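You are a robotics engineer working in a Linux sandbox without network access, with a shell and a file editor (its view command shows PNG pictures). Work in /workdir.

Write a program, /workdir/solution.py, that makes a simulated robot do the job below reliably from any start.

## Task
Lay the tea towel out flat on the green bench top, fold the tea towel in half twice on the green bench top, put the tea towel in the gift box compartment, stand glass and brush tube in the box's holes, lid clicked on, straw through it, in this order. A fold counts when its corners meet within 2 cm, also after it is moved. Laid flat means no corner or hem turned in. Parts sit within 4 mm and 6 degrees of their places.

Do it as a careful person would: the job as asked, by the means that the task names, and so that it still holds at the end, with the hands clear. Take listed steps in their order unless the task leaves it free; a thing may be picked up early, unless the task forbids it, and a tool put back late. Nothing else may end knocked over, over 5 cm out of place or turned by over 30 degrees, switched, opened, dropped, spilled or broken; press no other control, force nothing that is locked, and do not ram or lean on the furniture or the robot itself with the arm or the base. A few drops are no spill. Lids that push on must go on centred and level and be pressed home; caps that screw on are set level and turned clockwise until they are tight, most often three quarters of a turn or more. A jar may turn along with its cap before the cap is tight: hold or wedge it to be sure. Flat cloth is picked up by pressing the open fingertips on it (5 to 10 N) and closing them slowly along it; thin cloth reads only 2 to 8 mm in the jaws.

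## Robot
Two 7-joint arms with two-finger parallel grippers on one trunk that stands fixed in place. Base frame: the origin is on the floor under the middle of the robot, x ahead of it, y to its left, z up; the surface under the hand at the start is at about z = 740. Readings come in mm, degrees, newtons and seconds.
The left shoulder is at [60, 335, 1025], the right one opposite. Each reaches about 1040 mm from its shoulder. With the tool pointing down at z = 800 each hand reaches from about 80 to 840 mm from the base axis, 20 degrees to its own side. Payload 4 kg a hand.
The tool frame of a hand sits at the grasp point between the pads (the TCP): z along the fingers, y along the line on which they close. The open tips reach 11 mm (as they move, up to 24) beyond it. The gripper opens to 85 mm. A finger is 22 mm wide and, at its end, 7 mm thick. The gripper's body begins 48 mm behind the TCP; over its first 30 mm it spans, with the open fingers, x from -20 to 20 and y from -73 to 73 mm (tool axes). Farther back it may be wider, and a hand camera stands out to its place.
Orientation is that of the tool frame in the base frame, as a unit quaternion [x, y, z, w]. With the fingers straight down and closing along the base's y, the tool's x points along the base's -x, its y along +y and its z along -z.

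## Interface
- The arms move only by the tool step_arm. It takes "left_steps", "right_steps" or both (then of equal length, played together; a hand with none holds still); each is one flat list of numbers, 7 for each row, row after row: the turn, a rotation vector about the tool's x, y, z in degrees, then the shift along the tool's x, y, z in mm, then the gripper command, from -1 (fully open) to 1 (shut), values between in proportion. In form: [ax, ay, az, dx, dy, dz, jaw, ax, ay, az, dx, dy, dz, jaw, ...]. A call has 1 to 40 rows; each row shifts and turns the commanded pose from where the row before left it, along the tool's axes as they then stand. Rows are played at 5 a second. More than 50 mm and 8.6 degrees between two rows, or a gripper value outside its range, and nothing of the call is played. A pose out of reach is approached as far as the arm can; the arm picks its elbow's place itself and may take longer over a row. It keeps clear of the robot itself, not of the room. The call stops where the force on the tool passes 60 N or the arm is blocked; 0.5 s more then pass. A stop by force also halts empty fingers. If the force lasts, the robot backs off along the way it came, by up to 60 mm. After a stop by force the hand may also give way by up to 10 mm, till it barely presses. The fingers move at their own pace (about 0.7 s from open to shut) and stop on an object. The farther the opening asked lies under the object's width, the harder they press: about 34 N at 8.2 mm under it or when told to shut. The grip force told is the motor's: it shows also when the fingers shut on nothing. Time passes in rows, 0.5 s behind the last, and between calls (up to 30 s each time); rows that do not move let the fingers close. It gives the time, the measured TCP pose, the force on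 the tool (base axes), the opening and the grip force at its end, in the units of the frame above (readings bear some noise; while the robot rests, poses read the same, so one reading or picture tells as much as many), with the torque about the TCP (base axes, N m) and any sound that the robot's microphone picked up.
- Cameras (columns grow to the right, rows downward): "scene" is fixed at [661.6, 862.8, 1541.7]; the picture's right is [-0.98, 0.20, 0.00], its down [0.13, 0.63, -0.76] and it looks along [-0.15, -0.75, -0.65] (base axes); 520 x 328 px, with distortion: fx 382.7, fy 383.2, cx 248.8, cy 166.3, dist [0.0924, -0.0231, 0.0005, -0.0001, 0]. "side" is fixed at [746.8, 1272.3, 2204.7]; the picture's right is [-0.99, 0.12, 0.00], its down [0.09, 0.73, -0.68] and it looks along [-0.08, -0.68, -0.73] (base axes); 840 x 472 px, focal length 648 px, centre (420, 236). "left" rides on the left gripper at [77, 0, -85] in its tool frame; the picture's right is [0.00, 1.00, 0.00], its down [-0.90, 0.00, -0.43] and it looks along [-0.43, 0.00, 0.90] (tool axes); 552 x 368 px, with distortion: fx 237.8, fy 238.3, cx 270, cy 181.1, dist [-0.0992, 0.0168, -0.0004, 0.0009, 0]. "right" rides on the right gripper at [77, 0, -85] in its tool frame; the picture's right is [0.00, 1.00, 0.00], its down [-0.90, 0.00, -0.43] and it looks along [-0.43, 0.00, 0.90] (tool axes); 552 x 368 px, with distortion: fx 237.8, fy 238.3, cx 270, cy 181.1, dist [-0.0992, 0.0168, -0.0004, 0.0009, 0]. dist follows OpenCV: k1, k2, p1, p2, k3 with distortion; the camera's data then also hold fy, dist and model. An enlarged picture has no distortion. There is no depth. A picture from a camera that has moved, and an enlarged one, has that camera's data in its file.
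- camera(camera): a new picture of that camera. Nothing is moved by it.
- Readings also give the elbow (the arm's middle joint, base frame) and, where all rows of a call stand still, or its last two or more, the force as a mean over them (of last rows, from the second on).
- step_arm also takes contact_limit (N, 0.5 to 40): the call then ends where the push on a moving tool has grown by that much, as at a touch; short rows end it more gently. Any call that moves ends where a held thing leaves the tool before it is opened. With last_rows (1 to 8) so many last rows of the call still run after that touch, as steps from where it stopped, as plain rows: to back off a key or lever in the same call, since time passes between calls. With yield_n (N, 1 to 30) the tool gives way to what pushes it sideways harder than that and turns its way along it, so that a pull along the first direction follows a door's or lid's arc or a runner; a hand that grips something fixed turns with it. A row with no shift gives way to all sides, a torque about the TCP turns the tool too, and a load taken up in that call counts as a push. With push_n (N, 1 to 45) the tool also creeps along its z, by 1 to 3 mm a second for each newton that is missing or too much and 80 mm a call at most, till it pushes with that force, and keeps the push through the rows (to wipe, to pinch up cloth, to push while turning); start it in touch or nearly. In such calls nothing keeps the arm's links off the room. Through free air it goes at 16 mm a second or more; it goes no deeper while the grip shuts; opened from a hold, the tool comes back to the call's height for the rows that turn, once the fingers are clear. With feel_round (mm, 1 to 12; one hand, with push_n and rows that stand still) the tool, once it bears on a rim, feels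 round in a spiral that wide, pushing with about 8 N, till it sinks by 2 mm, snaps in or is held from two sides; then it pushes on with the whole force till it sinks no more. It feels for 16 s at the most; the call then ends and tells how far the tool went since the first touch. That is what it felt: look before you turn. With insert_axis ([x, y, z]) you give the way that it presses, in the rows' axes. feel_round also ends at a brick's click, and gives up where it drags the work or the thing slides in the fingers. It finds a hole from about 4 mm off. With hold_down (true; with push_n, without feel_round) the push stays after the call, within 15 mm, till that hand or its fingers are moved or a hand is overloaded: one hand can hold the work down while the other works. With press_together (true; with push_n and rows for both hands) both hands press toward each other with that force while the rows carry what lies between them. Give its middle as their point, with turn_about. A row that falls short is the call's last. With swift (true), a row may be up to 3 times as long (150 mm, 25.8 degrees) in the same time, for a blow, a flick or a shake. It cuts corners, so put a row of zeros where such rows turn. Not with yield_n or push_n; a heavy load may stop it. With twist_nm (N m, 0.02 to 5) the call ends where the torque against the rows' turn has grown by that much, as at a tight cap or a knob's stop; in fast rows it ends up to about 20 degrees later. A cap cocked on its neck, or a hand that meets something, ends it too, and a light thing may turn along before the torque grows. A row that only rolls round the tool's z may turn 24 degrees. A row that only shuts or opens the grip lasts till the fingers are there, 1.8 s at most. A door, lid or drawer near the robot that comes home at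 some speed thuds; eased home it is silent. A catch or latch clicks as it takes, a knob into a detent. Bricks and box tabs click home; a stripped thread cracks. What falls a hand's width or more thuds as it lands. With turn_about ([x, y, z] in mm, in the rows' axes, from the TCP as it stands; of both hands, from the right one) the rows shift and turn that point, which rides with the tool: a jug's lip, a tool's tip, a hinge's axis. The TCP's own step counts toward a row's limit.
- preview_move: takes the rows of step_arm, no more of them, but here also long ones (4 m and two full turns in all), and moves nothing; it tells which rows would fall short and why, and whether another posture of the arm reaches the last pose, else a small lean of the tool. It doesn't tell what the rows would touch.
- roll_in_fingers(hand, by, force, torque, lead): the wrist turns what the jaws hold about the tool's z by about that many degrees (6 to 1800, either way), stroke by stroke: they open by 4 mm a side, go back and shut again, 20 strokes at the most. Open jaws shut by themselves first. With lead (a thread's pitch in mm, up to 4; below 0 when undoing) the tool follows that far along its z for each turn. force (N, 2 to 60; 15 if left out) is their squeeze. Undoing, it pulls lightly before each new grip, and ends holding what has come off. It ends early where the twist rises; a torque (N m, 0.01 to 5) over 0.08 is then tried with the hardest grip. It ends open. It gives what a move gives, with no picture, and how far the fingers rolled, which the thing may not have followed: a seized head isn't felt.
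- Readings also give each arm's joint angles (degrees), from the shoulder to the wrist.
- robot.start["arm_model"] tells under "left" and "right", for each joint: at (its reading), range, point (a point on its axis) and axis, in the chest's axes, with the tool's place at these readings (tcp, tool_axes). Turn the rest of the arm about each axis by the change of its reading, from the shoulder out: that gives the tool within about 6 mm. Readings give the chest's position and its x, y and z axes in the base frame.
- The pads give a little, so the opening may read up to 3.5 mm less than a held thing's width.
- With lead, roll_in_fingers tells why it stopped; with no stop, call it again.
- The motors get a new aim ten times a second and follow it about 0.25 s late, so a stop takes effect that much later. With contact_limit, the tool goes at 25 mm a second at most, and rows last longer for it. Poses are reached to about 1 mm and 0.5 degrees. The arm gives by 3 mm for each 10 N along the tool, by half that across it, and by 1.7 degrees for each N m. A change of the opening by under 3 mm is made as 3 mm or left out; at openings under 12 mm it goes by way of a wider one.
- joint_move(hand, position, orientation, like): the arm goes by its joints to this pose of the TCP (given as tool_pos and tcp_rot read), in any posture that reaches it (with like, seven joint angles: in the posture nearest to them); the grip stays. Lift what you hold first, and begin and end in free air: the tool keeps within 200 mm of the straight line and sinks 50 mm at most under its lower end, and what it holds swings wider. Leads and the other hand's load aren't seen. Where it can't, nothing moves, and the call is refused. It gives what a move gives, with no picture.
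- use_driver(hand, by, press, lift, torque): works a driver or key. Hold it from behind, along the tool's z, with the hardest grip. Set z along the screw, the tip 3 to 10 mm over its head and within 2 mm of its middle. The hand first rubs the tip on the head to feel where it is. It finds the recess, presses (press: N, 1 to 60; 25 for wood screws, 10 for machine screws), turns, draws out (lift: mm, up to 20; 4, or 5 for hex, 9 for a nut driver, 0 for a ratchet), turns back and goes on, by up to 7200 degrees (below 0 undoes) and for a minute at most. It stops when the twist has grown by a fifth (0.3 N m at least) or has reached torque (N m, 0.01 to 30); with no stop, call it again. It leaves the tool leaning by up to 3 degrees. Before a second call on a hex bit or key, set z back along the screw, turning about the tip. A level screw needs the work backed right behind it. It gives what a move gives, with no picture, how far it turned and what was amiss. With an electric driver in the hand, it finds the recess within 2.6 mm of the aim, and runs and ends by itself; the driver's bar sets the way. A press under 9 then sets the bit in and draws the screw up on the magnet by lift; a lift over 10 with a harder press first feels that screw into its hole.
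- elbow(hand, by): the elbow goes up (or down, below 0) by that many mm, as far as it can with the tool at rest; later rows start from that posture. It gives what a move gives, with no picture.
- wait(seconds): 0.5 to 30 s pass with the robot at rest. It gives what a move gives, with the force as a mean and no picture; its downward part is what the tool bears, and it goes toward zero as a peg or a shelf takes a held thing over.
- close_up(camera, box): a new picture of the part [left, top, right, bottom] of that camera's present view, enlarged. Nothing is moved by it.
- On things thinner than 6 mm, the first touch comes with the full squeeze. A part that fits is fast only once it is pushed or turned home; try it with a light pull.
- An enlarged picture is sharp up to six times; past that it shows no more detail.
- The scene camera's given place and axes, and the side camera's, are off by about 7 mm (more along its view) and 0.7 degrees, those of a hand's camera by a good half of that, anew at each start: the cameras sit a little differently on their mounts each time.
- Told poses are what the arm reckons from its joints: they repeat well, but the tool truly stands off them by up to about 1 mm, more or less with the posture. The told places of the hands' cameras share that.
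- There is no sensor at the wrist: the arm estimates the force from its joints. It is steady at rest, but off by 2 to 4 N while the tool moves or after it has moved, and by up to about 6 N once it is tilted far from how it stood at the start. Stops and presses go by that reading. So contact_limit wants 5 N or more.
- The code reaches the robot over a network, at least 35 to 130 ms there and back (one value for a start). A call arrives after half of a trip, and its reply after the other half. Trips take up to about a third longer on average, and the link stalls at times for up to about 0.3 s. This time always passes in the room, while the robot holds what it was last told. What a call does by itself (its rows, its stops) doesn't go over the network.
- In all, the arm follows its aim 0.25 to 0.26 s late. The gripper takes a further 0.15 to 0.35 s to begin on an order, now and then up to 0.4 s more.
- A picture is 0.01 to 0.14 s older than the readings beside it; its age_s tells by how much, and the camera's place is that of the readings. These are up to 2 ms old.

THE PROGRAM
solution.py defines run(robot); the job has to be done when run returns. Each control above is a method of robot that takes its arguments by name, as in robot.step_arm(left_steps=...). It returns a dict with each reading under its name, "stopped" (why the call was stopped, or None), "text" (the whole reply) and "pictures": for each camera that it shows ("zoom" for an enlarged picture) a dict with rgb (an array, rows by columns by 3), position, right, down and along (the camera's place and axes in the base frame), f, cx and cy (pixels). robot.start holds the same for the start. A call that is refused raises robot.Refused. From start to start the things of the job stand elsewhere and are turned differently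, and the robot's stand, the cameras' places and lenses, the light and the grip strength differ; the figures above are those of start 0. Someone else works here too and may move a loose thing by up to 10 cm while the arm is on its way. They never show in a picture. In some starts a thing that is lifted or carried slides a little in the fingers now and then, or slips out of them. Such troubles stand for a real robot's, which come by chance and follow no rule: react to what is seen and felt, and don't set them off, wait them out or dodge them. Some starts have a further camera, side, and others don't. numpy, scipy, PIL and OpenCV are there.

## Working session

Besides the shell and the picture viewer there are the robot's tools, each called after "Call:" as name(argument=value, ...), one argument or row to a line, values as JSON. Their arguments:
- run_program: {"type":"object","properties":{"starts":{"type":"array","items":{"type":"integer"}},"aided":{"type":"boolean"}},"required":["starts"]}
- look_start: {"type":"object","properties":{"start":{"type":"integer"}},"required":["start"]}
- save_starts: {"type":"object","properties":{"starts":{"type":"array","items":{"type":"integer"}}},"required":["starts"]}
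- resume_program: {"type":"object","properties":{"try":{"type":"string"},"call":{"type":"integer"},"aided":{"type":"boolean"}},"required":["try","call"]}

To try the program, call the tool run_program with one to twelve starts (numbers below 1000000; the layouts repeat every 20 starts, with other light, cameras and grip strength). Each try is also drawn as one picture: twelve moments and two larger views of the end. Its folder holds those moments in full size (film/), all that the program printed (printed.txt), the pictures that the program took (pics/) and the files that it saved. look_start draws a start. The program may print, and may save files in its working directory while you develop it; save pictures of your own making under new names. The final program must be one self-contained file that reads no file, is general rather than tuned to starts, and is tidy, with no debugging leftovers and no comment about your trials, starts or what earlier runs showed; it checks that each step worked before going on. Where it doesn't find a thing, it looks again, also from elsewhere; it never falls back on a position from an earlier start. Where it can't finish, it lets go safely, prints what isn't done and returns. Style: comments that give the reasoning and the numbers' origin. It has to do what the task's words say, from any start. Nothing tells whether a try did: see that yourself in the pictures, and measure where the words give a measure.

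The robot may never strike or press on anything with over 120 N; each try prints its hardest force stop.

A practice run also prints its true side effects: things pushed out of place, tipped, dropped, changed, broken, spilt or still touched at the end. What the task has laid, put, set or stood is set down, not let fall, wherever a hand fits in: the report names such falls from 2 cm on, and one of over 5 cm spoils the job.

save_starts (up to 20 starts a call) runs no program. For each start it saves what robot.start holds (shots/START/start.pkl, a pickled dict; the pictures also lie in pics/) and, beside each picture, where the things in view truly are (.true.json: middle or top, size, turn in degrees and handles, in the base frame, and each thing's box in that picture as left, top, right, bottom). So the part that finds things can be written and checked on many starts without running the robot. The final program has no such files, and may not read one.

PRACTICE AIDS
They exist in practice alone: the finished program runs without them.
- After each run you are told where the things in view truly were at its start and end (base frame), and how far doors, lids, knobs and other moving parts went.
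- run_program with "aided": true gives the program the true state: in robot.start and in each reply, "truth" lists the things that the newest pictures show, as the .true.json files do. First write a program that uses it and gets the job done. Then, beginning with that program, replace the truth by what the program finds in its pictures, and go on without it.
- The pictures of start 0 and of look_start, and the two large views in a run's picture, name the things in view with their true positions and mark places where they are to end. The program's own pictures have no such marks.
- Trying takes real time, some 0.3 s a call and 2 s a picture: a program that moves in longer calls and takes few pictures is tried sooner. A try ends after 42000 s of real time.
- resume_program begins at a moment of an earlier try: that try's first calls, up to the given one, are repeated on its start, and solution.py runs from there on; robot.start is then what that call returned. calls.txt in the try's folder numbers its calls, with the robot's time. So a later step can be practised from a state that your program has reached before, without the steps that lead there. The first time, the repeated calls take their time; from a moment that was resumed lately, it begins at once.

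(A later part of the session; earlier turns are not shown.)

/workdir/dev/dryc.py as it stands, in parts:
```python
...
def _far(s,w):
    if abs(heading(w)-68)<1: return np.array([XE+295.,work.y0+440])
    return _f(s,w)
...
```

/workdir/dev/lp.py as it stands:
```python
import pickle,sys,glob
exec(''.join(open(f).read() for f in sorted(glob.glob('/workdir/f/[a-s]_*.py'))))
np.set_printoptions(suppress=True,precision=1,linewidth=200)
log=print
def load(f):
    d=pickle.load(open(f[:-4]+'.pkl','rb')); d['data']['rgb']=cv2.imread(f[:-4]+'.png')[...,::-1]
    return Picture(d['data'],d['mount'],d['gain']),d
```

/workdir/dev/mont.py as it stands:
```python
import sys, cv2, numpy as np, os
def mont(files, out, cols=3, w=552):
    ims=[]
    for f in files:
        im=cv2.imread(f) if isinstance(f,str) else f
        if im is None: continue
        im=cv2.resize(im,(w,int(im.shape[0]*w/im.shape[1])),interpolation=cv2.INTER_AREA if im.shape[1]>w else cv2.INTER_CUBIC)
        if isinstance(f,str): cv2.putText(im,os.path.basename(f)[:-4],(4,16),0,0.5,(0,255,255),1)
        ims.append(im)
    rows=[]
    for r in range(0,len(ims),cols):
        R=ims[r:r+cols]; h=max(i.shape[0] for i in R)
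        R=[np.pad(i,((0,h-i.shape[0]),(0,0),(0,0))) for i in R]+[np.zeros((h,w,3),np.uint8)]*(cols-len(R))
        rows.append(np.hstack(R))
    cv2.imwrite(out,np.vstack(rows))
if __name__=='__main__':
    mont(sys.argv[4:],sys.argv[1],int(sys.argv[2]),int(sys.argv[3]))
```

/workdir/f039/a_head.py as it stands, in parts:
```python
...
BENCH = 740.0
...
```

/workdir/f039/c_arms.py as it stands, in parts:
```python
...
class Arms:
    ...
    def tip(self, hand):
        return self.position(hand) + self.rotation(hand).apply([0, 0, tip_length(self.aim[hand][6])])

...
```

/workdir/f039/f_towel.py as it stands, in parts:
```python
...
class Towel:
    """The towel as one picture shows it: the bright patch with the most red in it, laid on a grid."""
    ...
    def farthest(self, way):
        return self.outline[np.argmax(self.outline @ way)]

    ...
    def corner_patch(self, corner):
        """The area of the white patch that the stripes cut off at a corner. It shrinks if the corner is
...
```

```bash
cd /workdir; for d in runs/029_*/log.txt runs/039*/log.txt; do echo "$(basename $(dirname $d)) $(grep -E "^(FOLD2|STACK|CLAMPED|HANG|LAID|BOX)" $d | tail -7 | sed -E "s/^(FOLD2|STACK|CLAMPED|HANG|LAID|BOX).*'max', ([0-9]+), 'xy', ([0-9]+), (.*)\]$/\1 \2\/\3/" | tr '\n' ' ') $(grep -E "^BOX" $d | tail -1 | cut -d'[' -f3- | tr -d ,)"; done
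```

```text
029_start402 FOLD2 19/16 STACK 16/13 STACK 17/14 CLAMPED 16/12 HANG 16/10 LAID 15/9 BOX 15/10  [-2 4 16] [0 4 10] [1 -2 9] [0 -6 5]]]
029_start403  
029_start404 FOLD2 23/10 STACK 22/9 STACK 23/9 CLAMPED 12/9 HANG 9/6 LAID 8/6 BOX 17/16  [-4 2 7] [-8 2 5] [8 -2 12] [4 -2 11]]]
029_start405 FOLD2 15/6 STACK 14/6 STACK 19/7 CLAMPED 8/6 HANG 11/11 LAID 11/11 BOX 14/11  [2 -5 13] [4 -2 13] [-2 1 7] [-3 5 5]]]
029_start406  
029_start408 FOLD2 11/10 STACK 9/8 STACK 17/9 CLAMPED 25/19 HANG 25/15 LAID 25/11 BOX 16/9  [-2 1 16] [0 -5 5] [0 1 20] [2 4 15]]]
029_start410 FOLD2 29/16 STACK 29/16 STACK 29/15 CLAMPED 12/10 HANG 9/7 LAID 10/7 BOX 17/14  [4 -4 15] [6 -4 14] [-6 2 12] [-5 6 5]]]
029_start413 FOLD2 27/14 STACK 28/14 STACK 31/14 CLAMPED 7/7 HANG 7/4 LAID 8/4 BOX 13/8  [0 1 12] [-2 4 5] [2 -3 15] [0 -1 14]]]
029_start415 FOLD2 18/16 STACK 16/15 STACK 19/14 CLAMPED 17/15 HANG 10/9 LAID 10/9 BOX 16/15  [-6 0 7] [-3 -2 9] [0 0 10] [9 0 13]]]
029_start417 FOLD2 6/5 STACK 5/4 STACK 8/4 CLAMPED 5/3 HANG 10/9 LAID 9/9 BOX 12/11  [-1 -4 9] [3 -4 10] [-2 6 7] [0 2 8]]]
029_start418 FOLD2 13/10 STACK 12/9 STACK 15/9 CLAMPED 12/9 HANG 8/6 LAID 8/6 BOX 18/16  [2 -2 11] [7 -2 14] [-8 4 5] [-2 0 7]]]
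029_start419 FOLD2 25/16 STACK 24/16 STACK 24/16 CLAMPED 19/16 HANG 14/8 LAID 14/10 BOX 23/22  [-10 6 5] [-7 -2 8] [6 -2 13] [10 -2 14]]]
039_start601 FOLD2 23/12 STACK 18/12 STACK 21/10 CLAMPED 10/10 HANG 11/11 LAID 12/12 BOX 16/14  [2 6 7] [0 6 6] [-2 -4 18] [0 -8 9]]]
039_start602 FOLD2 22/17 STACK 23/18 STACK 25/18 CLAMPED 14/13 HANG 15/13 LAID 15/13 BOX 23/20  [-8 6 7] [0 0 8] [0 0 11] [8 -6 18]]]
039_start604 FOLD2 10/5 STACK 12/7 STACK 24/9 CLAMPED 10/8 HANG 8/7 LAID 8/7 BOX 11/8  [-1 -2 9] [-4 -2 5] [3 2 12] [1 1 10]]]
039_start606 FOLD2 10/7 STACK 9/7 STACK 11/6 CLAMPED 5/4 HANG 5/5 LAID 5/5 BOX 10/7  [-2 1 8] [-2 3 7] [2 -1 15] [2 -3 9]]]
039_start608 FOLD2 40/29 STACK 41/31 STACK 42/29 CLAMPED 26/24 HANG 27/21 LAID 26/16 BOX 41/39  [-10 7 15] [-6 9 16] [-6 0 15] [22 -17 26]]]
039_start609 FOLD2 15/15 STACK 14/12 STACK 15/13 CLAMPED 13/12 HANG 15/10 LAID 16/11 BOX 9/9  [-5 -2 11] [2 0 12] [-1 2 9] [4 0 9]]]
039_start610 FOLD2 12/12 STACK 12/12 STACK 11/11 CLAMPED 13/11 HANG 14/10 LAID 14/9 BOX 13/11  [-4 -4 14] [3 0 13] [-3 6 8] [3 -2 11]]]
039_start612 FOLD2 19/11 STACK 18/10 STACK 20/9 CLAMPED 6/6 HANG 6/6 LAID 5/5 BOX 18/13  [2 0 14] [7 2 17] [-6 0 5] [-3 -1 9]]]
039_start613 FOLD2 25/25 STACK 25/25 STACK 27/26 CLAMPED 26/22 HANG 24/11 LAID 25/14 BOX 27/27  [-6 5 9] [-6 5 5] [2 6 14] [10 -16 8]]]
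039_start614 FOLD2 14/8 STACK 14/9 STACK 26/13 CLAMPED 12/11 HANG 11/10 LAID 11/9 BOX 14/9  [1 4 16] [2 4 7] [-1 -4 7] [-2 -4 5]]]
039_start617 FOLD2 15/8 STACK 12/7 STACK 16/7 CLAMPED 20/16 HANG 18/11 LAID 18/11 BOX 10/4  [0 -1 7] [1 -2 6] [1 1 16] [-1 1 9]]]
039_start619 FOLD2 16/16 STACK 17/17 STACK 17/16 CLAMPED 19/16 HANG 19/13 LAID 19/13 BOX 15/15  [-2 1 8] [8 0 8] [-8 -1 9] [2 -1 13]]]
```

```bash
cd /workdir; cat > dev/f2err.py <<'E'
exec(open('/workdir/dev/lp.py').read())
import os,re as R
for d in sorted(sum([glob.glob('/workdir/runs/%s_*'%r) for r in sys.argv[1:]],[])):
    fars=sorted(glob.glob(d+'/s*_far.png'),key=lambda f:int(R.search(r'/s(\d+)_',f)[1]))
    L=open(d+'/log.txt').read().split('\n')
    farl=[l for l in L if l.startswith('  far')]; f2=[l for l in L if l.startswith('FOLD2')]
    for f,fl,l2 in zip(fars,farl,f2):
        n=int(R.search(r'/s(\d+)_',f)[1])
        s=[g for g in glob.glob(d+'/s*_fold2.png') if 0<int(R.search(r'/s(\d+)_',g)[1])-n<4]
        if not s: continue
        p,dd=load(f); p2,d2=load(s[0])
        c=np.array(dd['truth']['tea towel']['own_corners']); e=np.array(d2['truth']['tea towel']['own_corners'])
        side=-1 if 'side -1' in l2 else 1
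        fixed=np.argsort(c[:,2])[:2]; moved=np.argsort(c[:,2])[2:]
        corner=np.array(eval(R.search(r'far (\[[^]]*\])',fl)[1])); end=float(R.search(r'\] ([0-9.]+) goal',fl)[1])
        mid=(e[moved].mean(0)-e[fixed].mean(0))[:2]*[1,side]
        st=Towel(p2,corner-[105,70*side],200,None,BENCH+10); k=st.farthest(X+side*Y)
        pr=lambda a:np.round(a*np.array([1,side,1])[:len(a)]).astype(int).tolist()
        top=moved[np.argmax(e[moved,2])]
        print(os.path.basename(d)[:3],d[-3:],'side',side,'mid err',mid.round(),'Fmid-seen',pr(c[fixed].mean(0)[:2]-corner),'end-corner',round(end-corner[0]),'Fmoved',pr((e-c)[fixed].mean(0)[:2]),'Fpair',pr(e[fixed[1]]-e[fixed[0]]),'Mpair',pr(e[top]-e[moved[moved!=top][0]]),'| seen',pr(k-corner),'patch',int(st.corner_patch(k)),R.search(r"'max', (\d+), 'xy', (\d+)",l2).groups())
E
python3 dev/f2err.py 029 039
```

```text
029 402 side 1 mid err [10. -5.] Fmid-seen [-8, 3] end-corner 0 Fmoved [2, 1] Fpair [5, 0, 2] Mpair [5, 2, 10] | seen [9, -1] patch 571 ('19', '16')
029 404 side 1 mid err [ 6. -4.] Fmid-seen [0, 0] end-corner 2 Fmoved [2, 0] Fpair [-1, -2, 2] Mpair [-6, -8, 17] | seen [12, -2] patch 497 ('23', '10')
029 405 side 1 mid err [ 4. -2.] Fmid-seen [0, -1] end-corner 0 Fmoved [1, 0] Fpair [-1, 1, 2] Mpair [-3, -2, 11] | seen [8, -2] patch 634 ('15', '6')
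029 408 side 1 mid err [ 4. -4.] Fmid-seen [-5, 1] end-corner -3 Fmoved [0, 0] Fpair [3, -2, 6] Mpair [-2, 3, 4] | seen [0, -2] patch 576 ('11', '10')
029 410 side 1 mid err [ 3. -8.] Fmid-seen [-4, 0] end-corner 0 Fmoved [2, 2] Fpair [-2, 1, 1] Mpair [-12, -11, 24] | seen [6, -2] patch 616 ('29', '16')
029 413 side 1 mid err [-4. -6.] Fmid-seen [-1, -1] end-corner 0 Fmoved [0, 0] Fpair [-1, 0, 2] Mpair [-8, -10, 19] | seen [0, -2] patch 504 ('27', '14')
029 415 side 1 mid err [ 8. -8.] Fmid-seen [-2, 3] end-corner 3 Fmoved [0, 0] Fpair [6, -4, 1] Mpair [4, 1, 6] | seen [8, -6] patch 720 ('18', '16')
029 417 side 1 mid err [-1. -3.] Fmid-seen [-2, 0] end-corner 0 Fmoved [0, 0] Fpair [3, -2, 1] Mpair [1, -2, 1] | seen [-2, -1] patch 499 ('6', '5')
029 418 side 1 mid err [ 7. -2.] Fmid-seen [-3, 1] end-corner 0 Fmoved [0, 0] Fpair [4, -1, 1] Mpair [2, 2, 4] | seen [6, -1] patch 510 ('13', '10')
029 419 side 1 mid err [12. -6.] Fmid-seen [-3, 2] end-corner 0 Fmoved [0, 0] Fpair [2, -1, 3] Mpair [3, 2, 2] | seen [16, -2] patch 627 ('25', '16')
039 601 side 1 mid err [-8. -2.] Fmid-seen [0, 0] end-corner 2 Fmoved [1, 0] Fpair [3, -2, 1] Mpair [2, 6, 18] | seen [-3, 5] patch 580 ('23', '12')
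039 602 side 1 mid err [-7.  0.] Fmid-seen [-4, -1] end-corner -2 Fmoved [6, 1] Fpair [-10, -2, 1] Mpair [-10, 0, 5] | seen [3, -1] patch 825 ('22', '17')
039 604 side -1 mid err [-2.  2.] Fmid-seen [0, 0] end-corner 0 Fmoved [0, 0] Fpair [-1, 0, 3] Mpair [-3, 1, 4] | seen [0, 0] patch 562 ('10', '5')
039 606 side -1 mid err [ 1. -4.] Fmid-seen [-3, 2] end-corner 0 Fmoved [0, 0] Fpair [3, -1, 2] Mpair [-1, 3, 6] | seen [-2, -1] patch 528 ('10', '7')
039 608 side 1 mid err [-14.  -8.] Fmid-seen [0, -4] end-corner 0 Fmoved [1, 0] Fpair [1, -3, 1] Mpair [-15, -20, 25] | seen [-2, -1] patch 675 ('40', '29')
039 609 side -1 mid err [ 8. -2.] Fmid-seen [-4, 0] end-corner 0 Fmoved [2, 0] Fpair [7, 0, -1] Mpair [-5, 5, 3] | seen [3, 0] patch 591 ('15', '15')
039 610 side -1 mid err [ 6. -2.] Fmid-seen [-1, -2] end-corner 2 Fmoved [0, 0] Fpair [-7, -3, 2] Mpair [-5, 4, 4] | seen [3, 0] patch 582 ('12', '12')
039 612 side -1 mid err [-7. -2.] Fmid-seen [2, -1] end-corner 2 Fmoved [0, 0] Fpair [-2, -1, 2] Mpair [-6, 0, 3] | seen [-2, 0] patch 501 ('19', '11')
039 613 side -1 mid err [-11.  -4.] Fmid-seen [-3, 0] end-corner 0 Fmoved [0, 0] Fpair [4, 1, 4] Mpair [16, 19, 5] | seen [-6, 6] patch 549 ('25', '25')
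039 614 side -1 mid err [-4.  6.] Fmid-seen [-2, -2] end-corner 0 Fmoved [0, 1] Fpair [0, 1, 2] Mpair [0, 1, 9] | seen [-4, 5] patch 558 ('14', '8')
039 617 side -1 mid err [ 79. -18.] Fmid-seen [-134, -5] end-corner -2 Fmoved [48, 20] Fpair [171, -21, 3] Mpair [-17, 17, 2] | seen [-2, 0] patch 0 ('177', '177')
039 617 side -1 mid err [4. 0.] Fmid-seen [-4, -2] end-corner 0 Fmoved [1, 1] Fpair [5, 1, 1] Mpair [-4, 4, 12] | seen [0, 0] patch 567 ('15', '8')
039 619 side -1 mid err [ 8. -0.] Fmid-seen [-6, -1] end-corner 0 Fmoved [0, 0] Fpair [-8, 0, 1] Mpair [-7, 1, 7] | seen [6, -2] patch 688 ('16', '16')
```

```bash
cd /workdir; ls -d f0*; grep -n "goal = " f0*/g_steps.py; cat > dev/f2err2.py <<'E'
exec(open('/workdir/dev/lp.py').read())
import os,re as R
num=lambda f:int(R.search(r'/s(\d+)_',f)[1])
for d in sorted(sum([glob.glob('/workdir/runs/%s_*'%r) for r in sys.argv[1:]],[])):
    fars=sorted(glob.glob(d+'/s*_far.png'),key=num)
    L=open(d+'/log.txt').read().split('\n')
    farl=[l for l in L if l.startswith('  far')]; f2=[l for l in L if l.startswith('FOLD2')]; ov=[l for l in L if l.startswith('     over')]
    edge=float([l for l in L if l.startswith('edge')][0].split()[1])
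    for f,fl,l2,o in zip(fars,farl,f2,ov):
        n=num(f)
        s=[g for g in glob.glob(d+'/s*_fold2.png') if 0<num(g)-n<4]
        en=max([g for g in glob.glob(d+'/s*_end.png') if num(g)<n],key=num)
        if not s: continue
        T=lambda f:np.array(load(f)[1]['truth']['tea towel']['own_corners'])
        c,e,b,v=T(f),T(s[0]),T(en),T(glob.glob(d+'/s%02d_f2over.png'%(n+1))[0])
        side=-1 if 'side -1' in l2 else 1
        fixed=np.argsort(c[:,2])[:2]; moved=np.argsort(c[:,2])[2:]
        moved=moved[np.argsort(-e[moved,2])]
        goal=np.array(eval(R.search(r'goal (\[[^]]*\])',fl)[1])); tilt=int(o.split()[1]); tip=np.array(eval(R.search(r'(\[[^]]*\])',o)[1]))
        pr=lambda a:np.round(a).astype(int).tolist()
        print(os.path.basename(d)[:3],d[-3:],'side',side,'edge',pr(b[moved][:,[0,2]]-[edge,740]),'tilt',tilt,'tip-goal',(tip[:2]-goal).round(),'over-goal',pr((v[moved]-[*goal,740])*[1,side,1]),'end-goal',pr((e[moved]-[*goal,740])*[1,side,1]))
E
python3 dev/f2err2.py 029 039
```

```text
f022
f023
f027
f028
f029
f038
f039
f022/g_steps.py:227:        goal = corner - depth * far - CFG['off'] * left_of(far)
f022/g_steps.py:262:            goal = [edge - 34, CLAMP_Y] + turned(offset, -slant - heading(along))
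f023/g_steps.py:247:        goal = np.array([end - CFG['flap'], corner[1] - beside])  # the flap in the jaws lands this far beyond them
f027/g_steps.py:257:        goal = np.array([end - 26, corner[1] - beside])  # the flap in the jaws lands 26 mm beyond them
f027/g_steps.py:295:            goal = [self.edge - 34, CLAMP_Y] + turned(offset, -SLANT - heading(along))
f028/g_steps.py:257:        goal = np.array([end - 26, corner[1] - beside])  # the flap in the jaws lands 26 mm beyond them
f028/g_steps.py:295:            goal = [self.edge - 34, CLAMP_Y] + turned(offset, -SLANT - heading(along))
f029/g_steps.py:272:        goal = np.array([end - 17, corner[1] - beside - 2.5])
f029/g_steps.py:310:            goal = [self.edge - 34, CLAMP_Y] + turned(offset, -SLANT - heading(along))
f038/g_steps.py:287:        goal = np.array([end - 22, corner[1] - beside - 2.5])
f038/g_steps.py:325:            goal = [self.edge - 34, CLAMP_Y] + turned(offset, -SLANT - heading(along))
f039/g_steps.py:290:        goal = np.array([end - 22, corner[1] - beside])
f039/g_steps.py:330:            goal = [self.edge - 34, CLAMP_Y] + turned(offset, slant - heading(along))
029 402 side 1 edge [[-19, -12], [-14, 2]] tilt 45 tip-goal [1. 2.] over-goal [[18, 66, 28], [18, 60, 12]] end-goal [[24, 64, 12], [18, 62, 2]]
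029 404 side 1 edge [[-14, -20], [-25, -10]] tilt 34 tip-goal [-0.  0.] over-goal [[-7, 51, 41], [20, 61, 29]] end-goal [[21, 56, 22], [27, 64, 5]]
029 405 side 1 edge [[-18, -9], [-20, -7]] tilt 46 tip-goal [-0. -0.] over-goal [[9, 62, 32], [21, 63, 18]] end-goal [[21, 61, 16], [24, 63, 5]]
029 408 side 1 edge [[-22, -2], [-18, 2]] tilt 45 tip-goal [-0. -0.] over-goal [[18, 60, 22], [20, 58, 17]] end-goal [[18, 62, 10], [20, 60, 6]]
029 410 side 1 edge [[-8, -17], [-22, -2]] tilt 46 tip-goal [0. 1.] over-goal [[-9, 52, 38], [24, 62, 14]] end-goal [[12, 54, 26], [24, 64, 2]]
029 413 side 1 edge [[-15, -10], [-17, 10]] tilt 45 tip-goal [0. 0.] over-goal [[-4, 52, 38], [16, 62, 16]] end-goal [[8, 52, 28], [16, 62, 9]]
029 415 side 1 edge [[-22, -5], [-16, 9]] tilt 45 tip-goal [ 1. -0.] over-goal [[17, 58, 31], [18, 58, 13]] end-goal [[22, 60, 9], [18, 60, 3]]
029 417 side 1 edge [[-18, -7], [-16, 1]] tilt 45 tip-goal [-0.  0.] over-goal [[13, 60, 23], [11, 62, 20]] end-goal [[15, 60, 6], [14, 62, 5]]
029 418 side 1 edge [[-21, -11], [-19, 1]] tilt 45 tip-goal [ 1. -0.] over-goal [[19, 63, 26], [19, 60, 18]] end-goal [[22, 64, 9], [20, 62, 5]]
029 419 side 1 edge [[-25, -15], [-23, -7]] tilt 46 tip-goal [-0. -1.] over-goal [[20, 63, 35], [18, 60, 32]] end-goal [[28, 61, 20], [26, 59, 18]]
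039 601 side 1 edge [[-16, -13], [-14, 10]] tilt 46 tip-goal [-0. -0.] over-goal [[12, 64, 26], [10, 56, 7]] end-goal [[14, 62, 23], [12, 56, 5]]
039 602 side 1 edge [[-14, -3], [-20, -2]] tilt 46 tip-goal [0. 0.] over-goal [[10, 62, 23], [22, 62, 17]] end-goal [[14, 62, 16], [24, 62, 11]]
039 604 side -1 edge [[-13, -12], [-19, -1]] tilt 36 tip-goal [ 1. -0.] over-goal [[14, 64, 24], [18, 62, 19]] end-goal [[18, 64, 10], [22, 64, 6]]
039 606 side -1 edge [[-21, -10], [-17, 9]] tilt 46 tip-goal [-0. -0.] over-goal [[18, 60, 24], [20, 56, 12]] end-goal [[20, 62, 11], [20, 58, 5]]
039 608 side 1 edge [[-4, -17], [-21, 6]] tilt 45 tip-goal [ 0. -1.] over-goal [[-17, 38, 37], [16, 59, 17]] end-goal [[1, 40, 33], [16, 60, 8]]
039 609 side -1 edge [[-16, -10], [-18, -8]] tilt 46 tip-goal [1. 1.] over-goal [[22, 60, 19], [24, 58, 19]] end-goal [[24, 62, 8], [30, 58, 5]]
039 610 side -1 edge [[-16, -11], [-20, -8]] tilt 46 tip-goal [ 1. -0.] over-goal [[20, 61, 19], [26, 57, 17]] end-goal [[24, 61, 8], [28, 57, 4]]
039 612 side -1 edge [[-10, -12], [-14, -7]] tilt 46 tip-goal [ 0. -0.] over-goal [[11, 58, 15], [16, 60, 15]] end-goal [[12, 60, 16], [18, 60, 13]]
039 613 side -1 edge [[-20, -8], [-14, 19]] tilt 46 tip-goal [-0.  0.] over-goal [[15, 66, 21], [3, 49, 4]] end-goal [[16, 67, 9], [0, 48, 4]]
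039 614 side -1 edge [[-16, -12], [-18, 2]] tilt 46 tip-goal [ 0. -0.] over-goal [[14, 66, 27], [14, 63, 16]] end-goal [[16, 67, 12], [16, 66, 3]]
039 617 side -1 edge [[410, 8], [-18, -8]] tilt 45 tip-goal [-1.  1.] over-goal [[8, 67, 9], [20, 47, 21]] end-goal [[8, 67, 9], [26, 50, 7]]
039 617 side -1 edge [[-16, -11], [-16, 17]] tilt 46 tip-goal [-0.  1.] over-goal [[11, 62, 34], [22, 57, 10]] end-goal [[20, 63, 15], [24, 59, 3]]
039 619 side -1 edge [[-18, -4], [-22, -4]] tilt 46 tip-goal [ 1. -1.] over-goal [[18, 58, 18], [26, 60, 19]] end-goal [[20, 62, 10], [28, 60, 3]]
```

```bash
cd /workdir; cat > dev/zstat.py <<'E'
import glob,re,sys
rows=[]
for d in sorted(sum([glob.glob('/workdir/runs/%s_*/log.txt'%r) for r in sys.argv[1:]],[])):
    out=[];cur=None;st=''
    for l in open(d):
        if l.startswith('START'): st=l.split()[1]
        if l.startswith('SLANT'): cur=[st[:2]+('L' if float(l.split()[1])<0.07 else 'R'),None,False]; out.append(cur)
        if l.startswith('STATE') and cur:
            m=re.search(r'STATE ([0-9.]+) patches (\[.*?\]) sides (\[.*?\]) skew (-?\d+) z (\[.*?\])',l)
            if not m: continue
            sh,p,s,k,z=[eval(x) for x in m.groups()]
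            if sh>0.85 and not cur[2]:
                ok=min(p)>340 and min(s[0],s[2])>278 and min(s[1],s[3])>417 and abs(k)<20
                cur[1]=('+' if ok else '-')+','.join(map(str,z))
        if l.startswith(('START','FOLD1','FAILED')) and cur and cur[1]: cur[2]=True
    print(d.split('/')[-2][-3:],'  '.join('%s%s'%(a,b) for a,b,_ in out))
E
python3 dev/zstat.py 038 039
```

```text
500 toR-1,3,1,1  RNR+1,7,3,10  toR-2,1,2,1  RFL+9,1,1,10  RFL+1,13,19,2  RFL-1,2,1,1  RFR-9,5,11,1
501 toL-9,1,1,1  toRNone  toLNone  toL+1,1,1,1  toL+1,1,1,1  toL+1,1,4,1  toL-1,3,1,1  toL-2,1,1,1
503 toL+1,13,1,1  toL+6,1,1,5  toR-12,2,23,7  toR-22,1,21,7  toRNone  toR-24,1,18,11  toR-13,1,22,10
506 toR-1,1,1,18  RNR+5,3,1,1  toR-2,1,7,1  RFL-1,10,1,1  toR-12,1,1,10  toR-1,1,1,9  toR-1,3,1,6  toR-1,1,1,10  RNR-1,7,1,1
507 toL+8,4,6,1  toL-5,27,8,1  toLNone  toL-5,20,9,1  toL-16,1,6,18
509 toL-11,1,1,1  toL+3,7,11,1  RFRNone  toL-19,1,1,1  toL-1,12,16,1  toL-2,12,17,1  toL-1,1,14,1  RNR-11,1,1,1  toLNone
510 toL+1,1,12,1  toL+1,1,13,1  toL+1,1,12,1  RNRNone  toL+2,1,3,1  RFL+6,1,8,1  RFRNone  toRNone
511 toR+1,4,6,2  toR+1,1,5,6  RNR+1,4,1,3  RFL+6,1,1,1  toRNone  toL-4,1,2,1  toL+1,1,7,1  toRNone
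512 toL-1,1,1,3  RFL-1,1,2,1  toL-6,1,8,1  toR-16,1,17,2  RNR-14,3,19,1  RNRNone
513 toL-3,1,8,1  toL-9,1,2,1  toL+7,7,3,1  toL+7,11,1,1  toRNone  toL-8,1,4,9  toRNone  toRNone
514 toR-1,9,1,1  RNR-1,1,1,15  RNR-1,14,1,5  RFLNone  toR+1,20,1,1  RNR-1,1,1,16  toR-1,1,1,47  RFL-1,17,1,3  toLNone
516 toR+6,2,1,1  RNR+1,3,6,1  RNR+1,9,1,3  RFL+5,1,3,1  toL+6,1,2,1  RFL-7,2,4,1  toL+7,1,3,1
601 toLNone  toL+8,11,1,1
602 toR+9,2,1,1
604 toR+11,6,4,5  toL+12,2,5,1
606 toR+1,2,8,2
608 toLNone  RFL-13,12,5,1  RNR-8,1,8,17  RFL-13,17,16,1  RNR-9,1,9,1  RFRNone  toR-1,1,16,7  RFL+22,10,1,1
609 toL+1,1,1,1
610 toL+1,1,1,1
612 toR+1,2,2,11
613 toR+1,4,18,1
614 toR-9,1,13,5  RFL-17,5,8,1  RFL-1,1,14,2  RNR+9,3,4,16
617 toLNone  toL+3,7,1,1  toR+1,3,16,10
619 toL+1,1,1,1
```

```bash
cd /workdir; F=""; for s in 602 608 613 601 606 609 610 614 617 619 604 612; do f=$(ls runs/039_start$s/s*_boxcorner.png | tail -1); cp $f /tmp/b_$s.png; F="$F /tmp/b_$s.png"; echo $s $(grep -E "^     in frame" runs/039_start$s/log.txt | tail -1 | cut -c1-170); done; python3 dev/mont.py /tmp/m.png 4 400 $F
```

```text
602 in frame [[-9, 4], [0, 0], [0, 0], [9, -5]] corner [-94.0, -78.0] centre [10.0, -15.0] top 769.0 [224.0, 123.0]
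608 in frame [[-12, -2], [-10, 3], [-5, -4], [27, 3]] corner [-85.0, -73.0] centre [9.0, -5.0] top 766.0 [215.0, 128.0]
613 in frame [[-8, -2], [-7, -1], [-3, 5], [19, -3]] corner [-98.0, 72.0] centre [-1.0, 6.0] top 769.0 [224.0, 129.0]
601 in frame [[-4, 6], [-5, 3], [2, -5], [7, -4]] corner [-98.0, -78.0] centre [1.0, -5.0] top 764.0 [226.0, 129.0]
606 in frame [[-3, 1], [-2, 3], [3, -1], [2, -3]] corner [-95.0, 80.0] centre [4.0, 7.0] top 766.0 [222.0, 132.0]
609 in frame [[-3, -4], [2, 1], [-2, 1], [3, 2]] corner [-95.0, 84.0] centre [4.0, 12.0] top 763.0 [224.0, 130.0]
610 in frame [[0, -6], [3, 2], [-6, 3], [3, 1]] corner [-101.0, 75.0] centre [1.0, 8.0] top 775.0 [211.0, 122.0]
614 in frame [[0, 4], [1, 4], [0, -4], [-1, -4]] corner [-102.0, 75.0] centre [-1.0, 6.0] top 765.0 [224.0, 133.0]
617 in frame [[0, -1], [1, -1], [0, 1], [-2, 1]] corner [-96.0, 77.0] centre [6.0, 7.0] top 765.0 [225.0, 131.0]
619 in frame [[-2, 0], [6, 4], [-6, -4], [2, 0]] corner [-92.0, 82.0] centre [7.0, 12.0] top 764.0 [224.0, 130.0]
604 in frame [[0, -2], [-3, -3], [3, 3], [1, 2]] corner [-97.0, 73.0] centre [6.0, 5.0] top 763.0 [220.0, 125.0]
612 in frame [[2, 0], [6, 4], [-6, -2], [-3, -2]] corner [-98.0, 78.0] centre [3.0, 9.0] top 764.0 [221.0, 127.0]
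```

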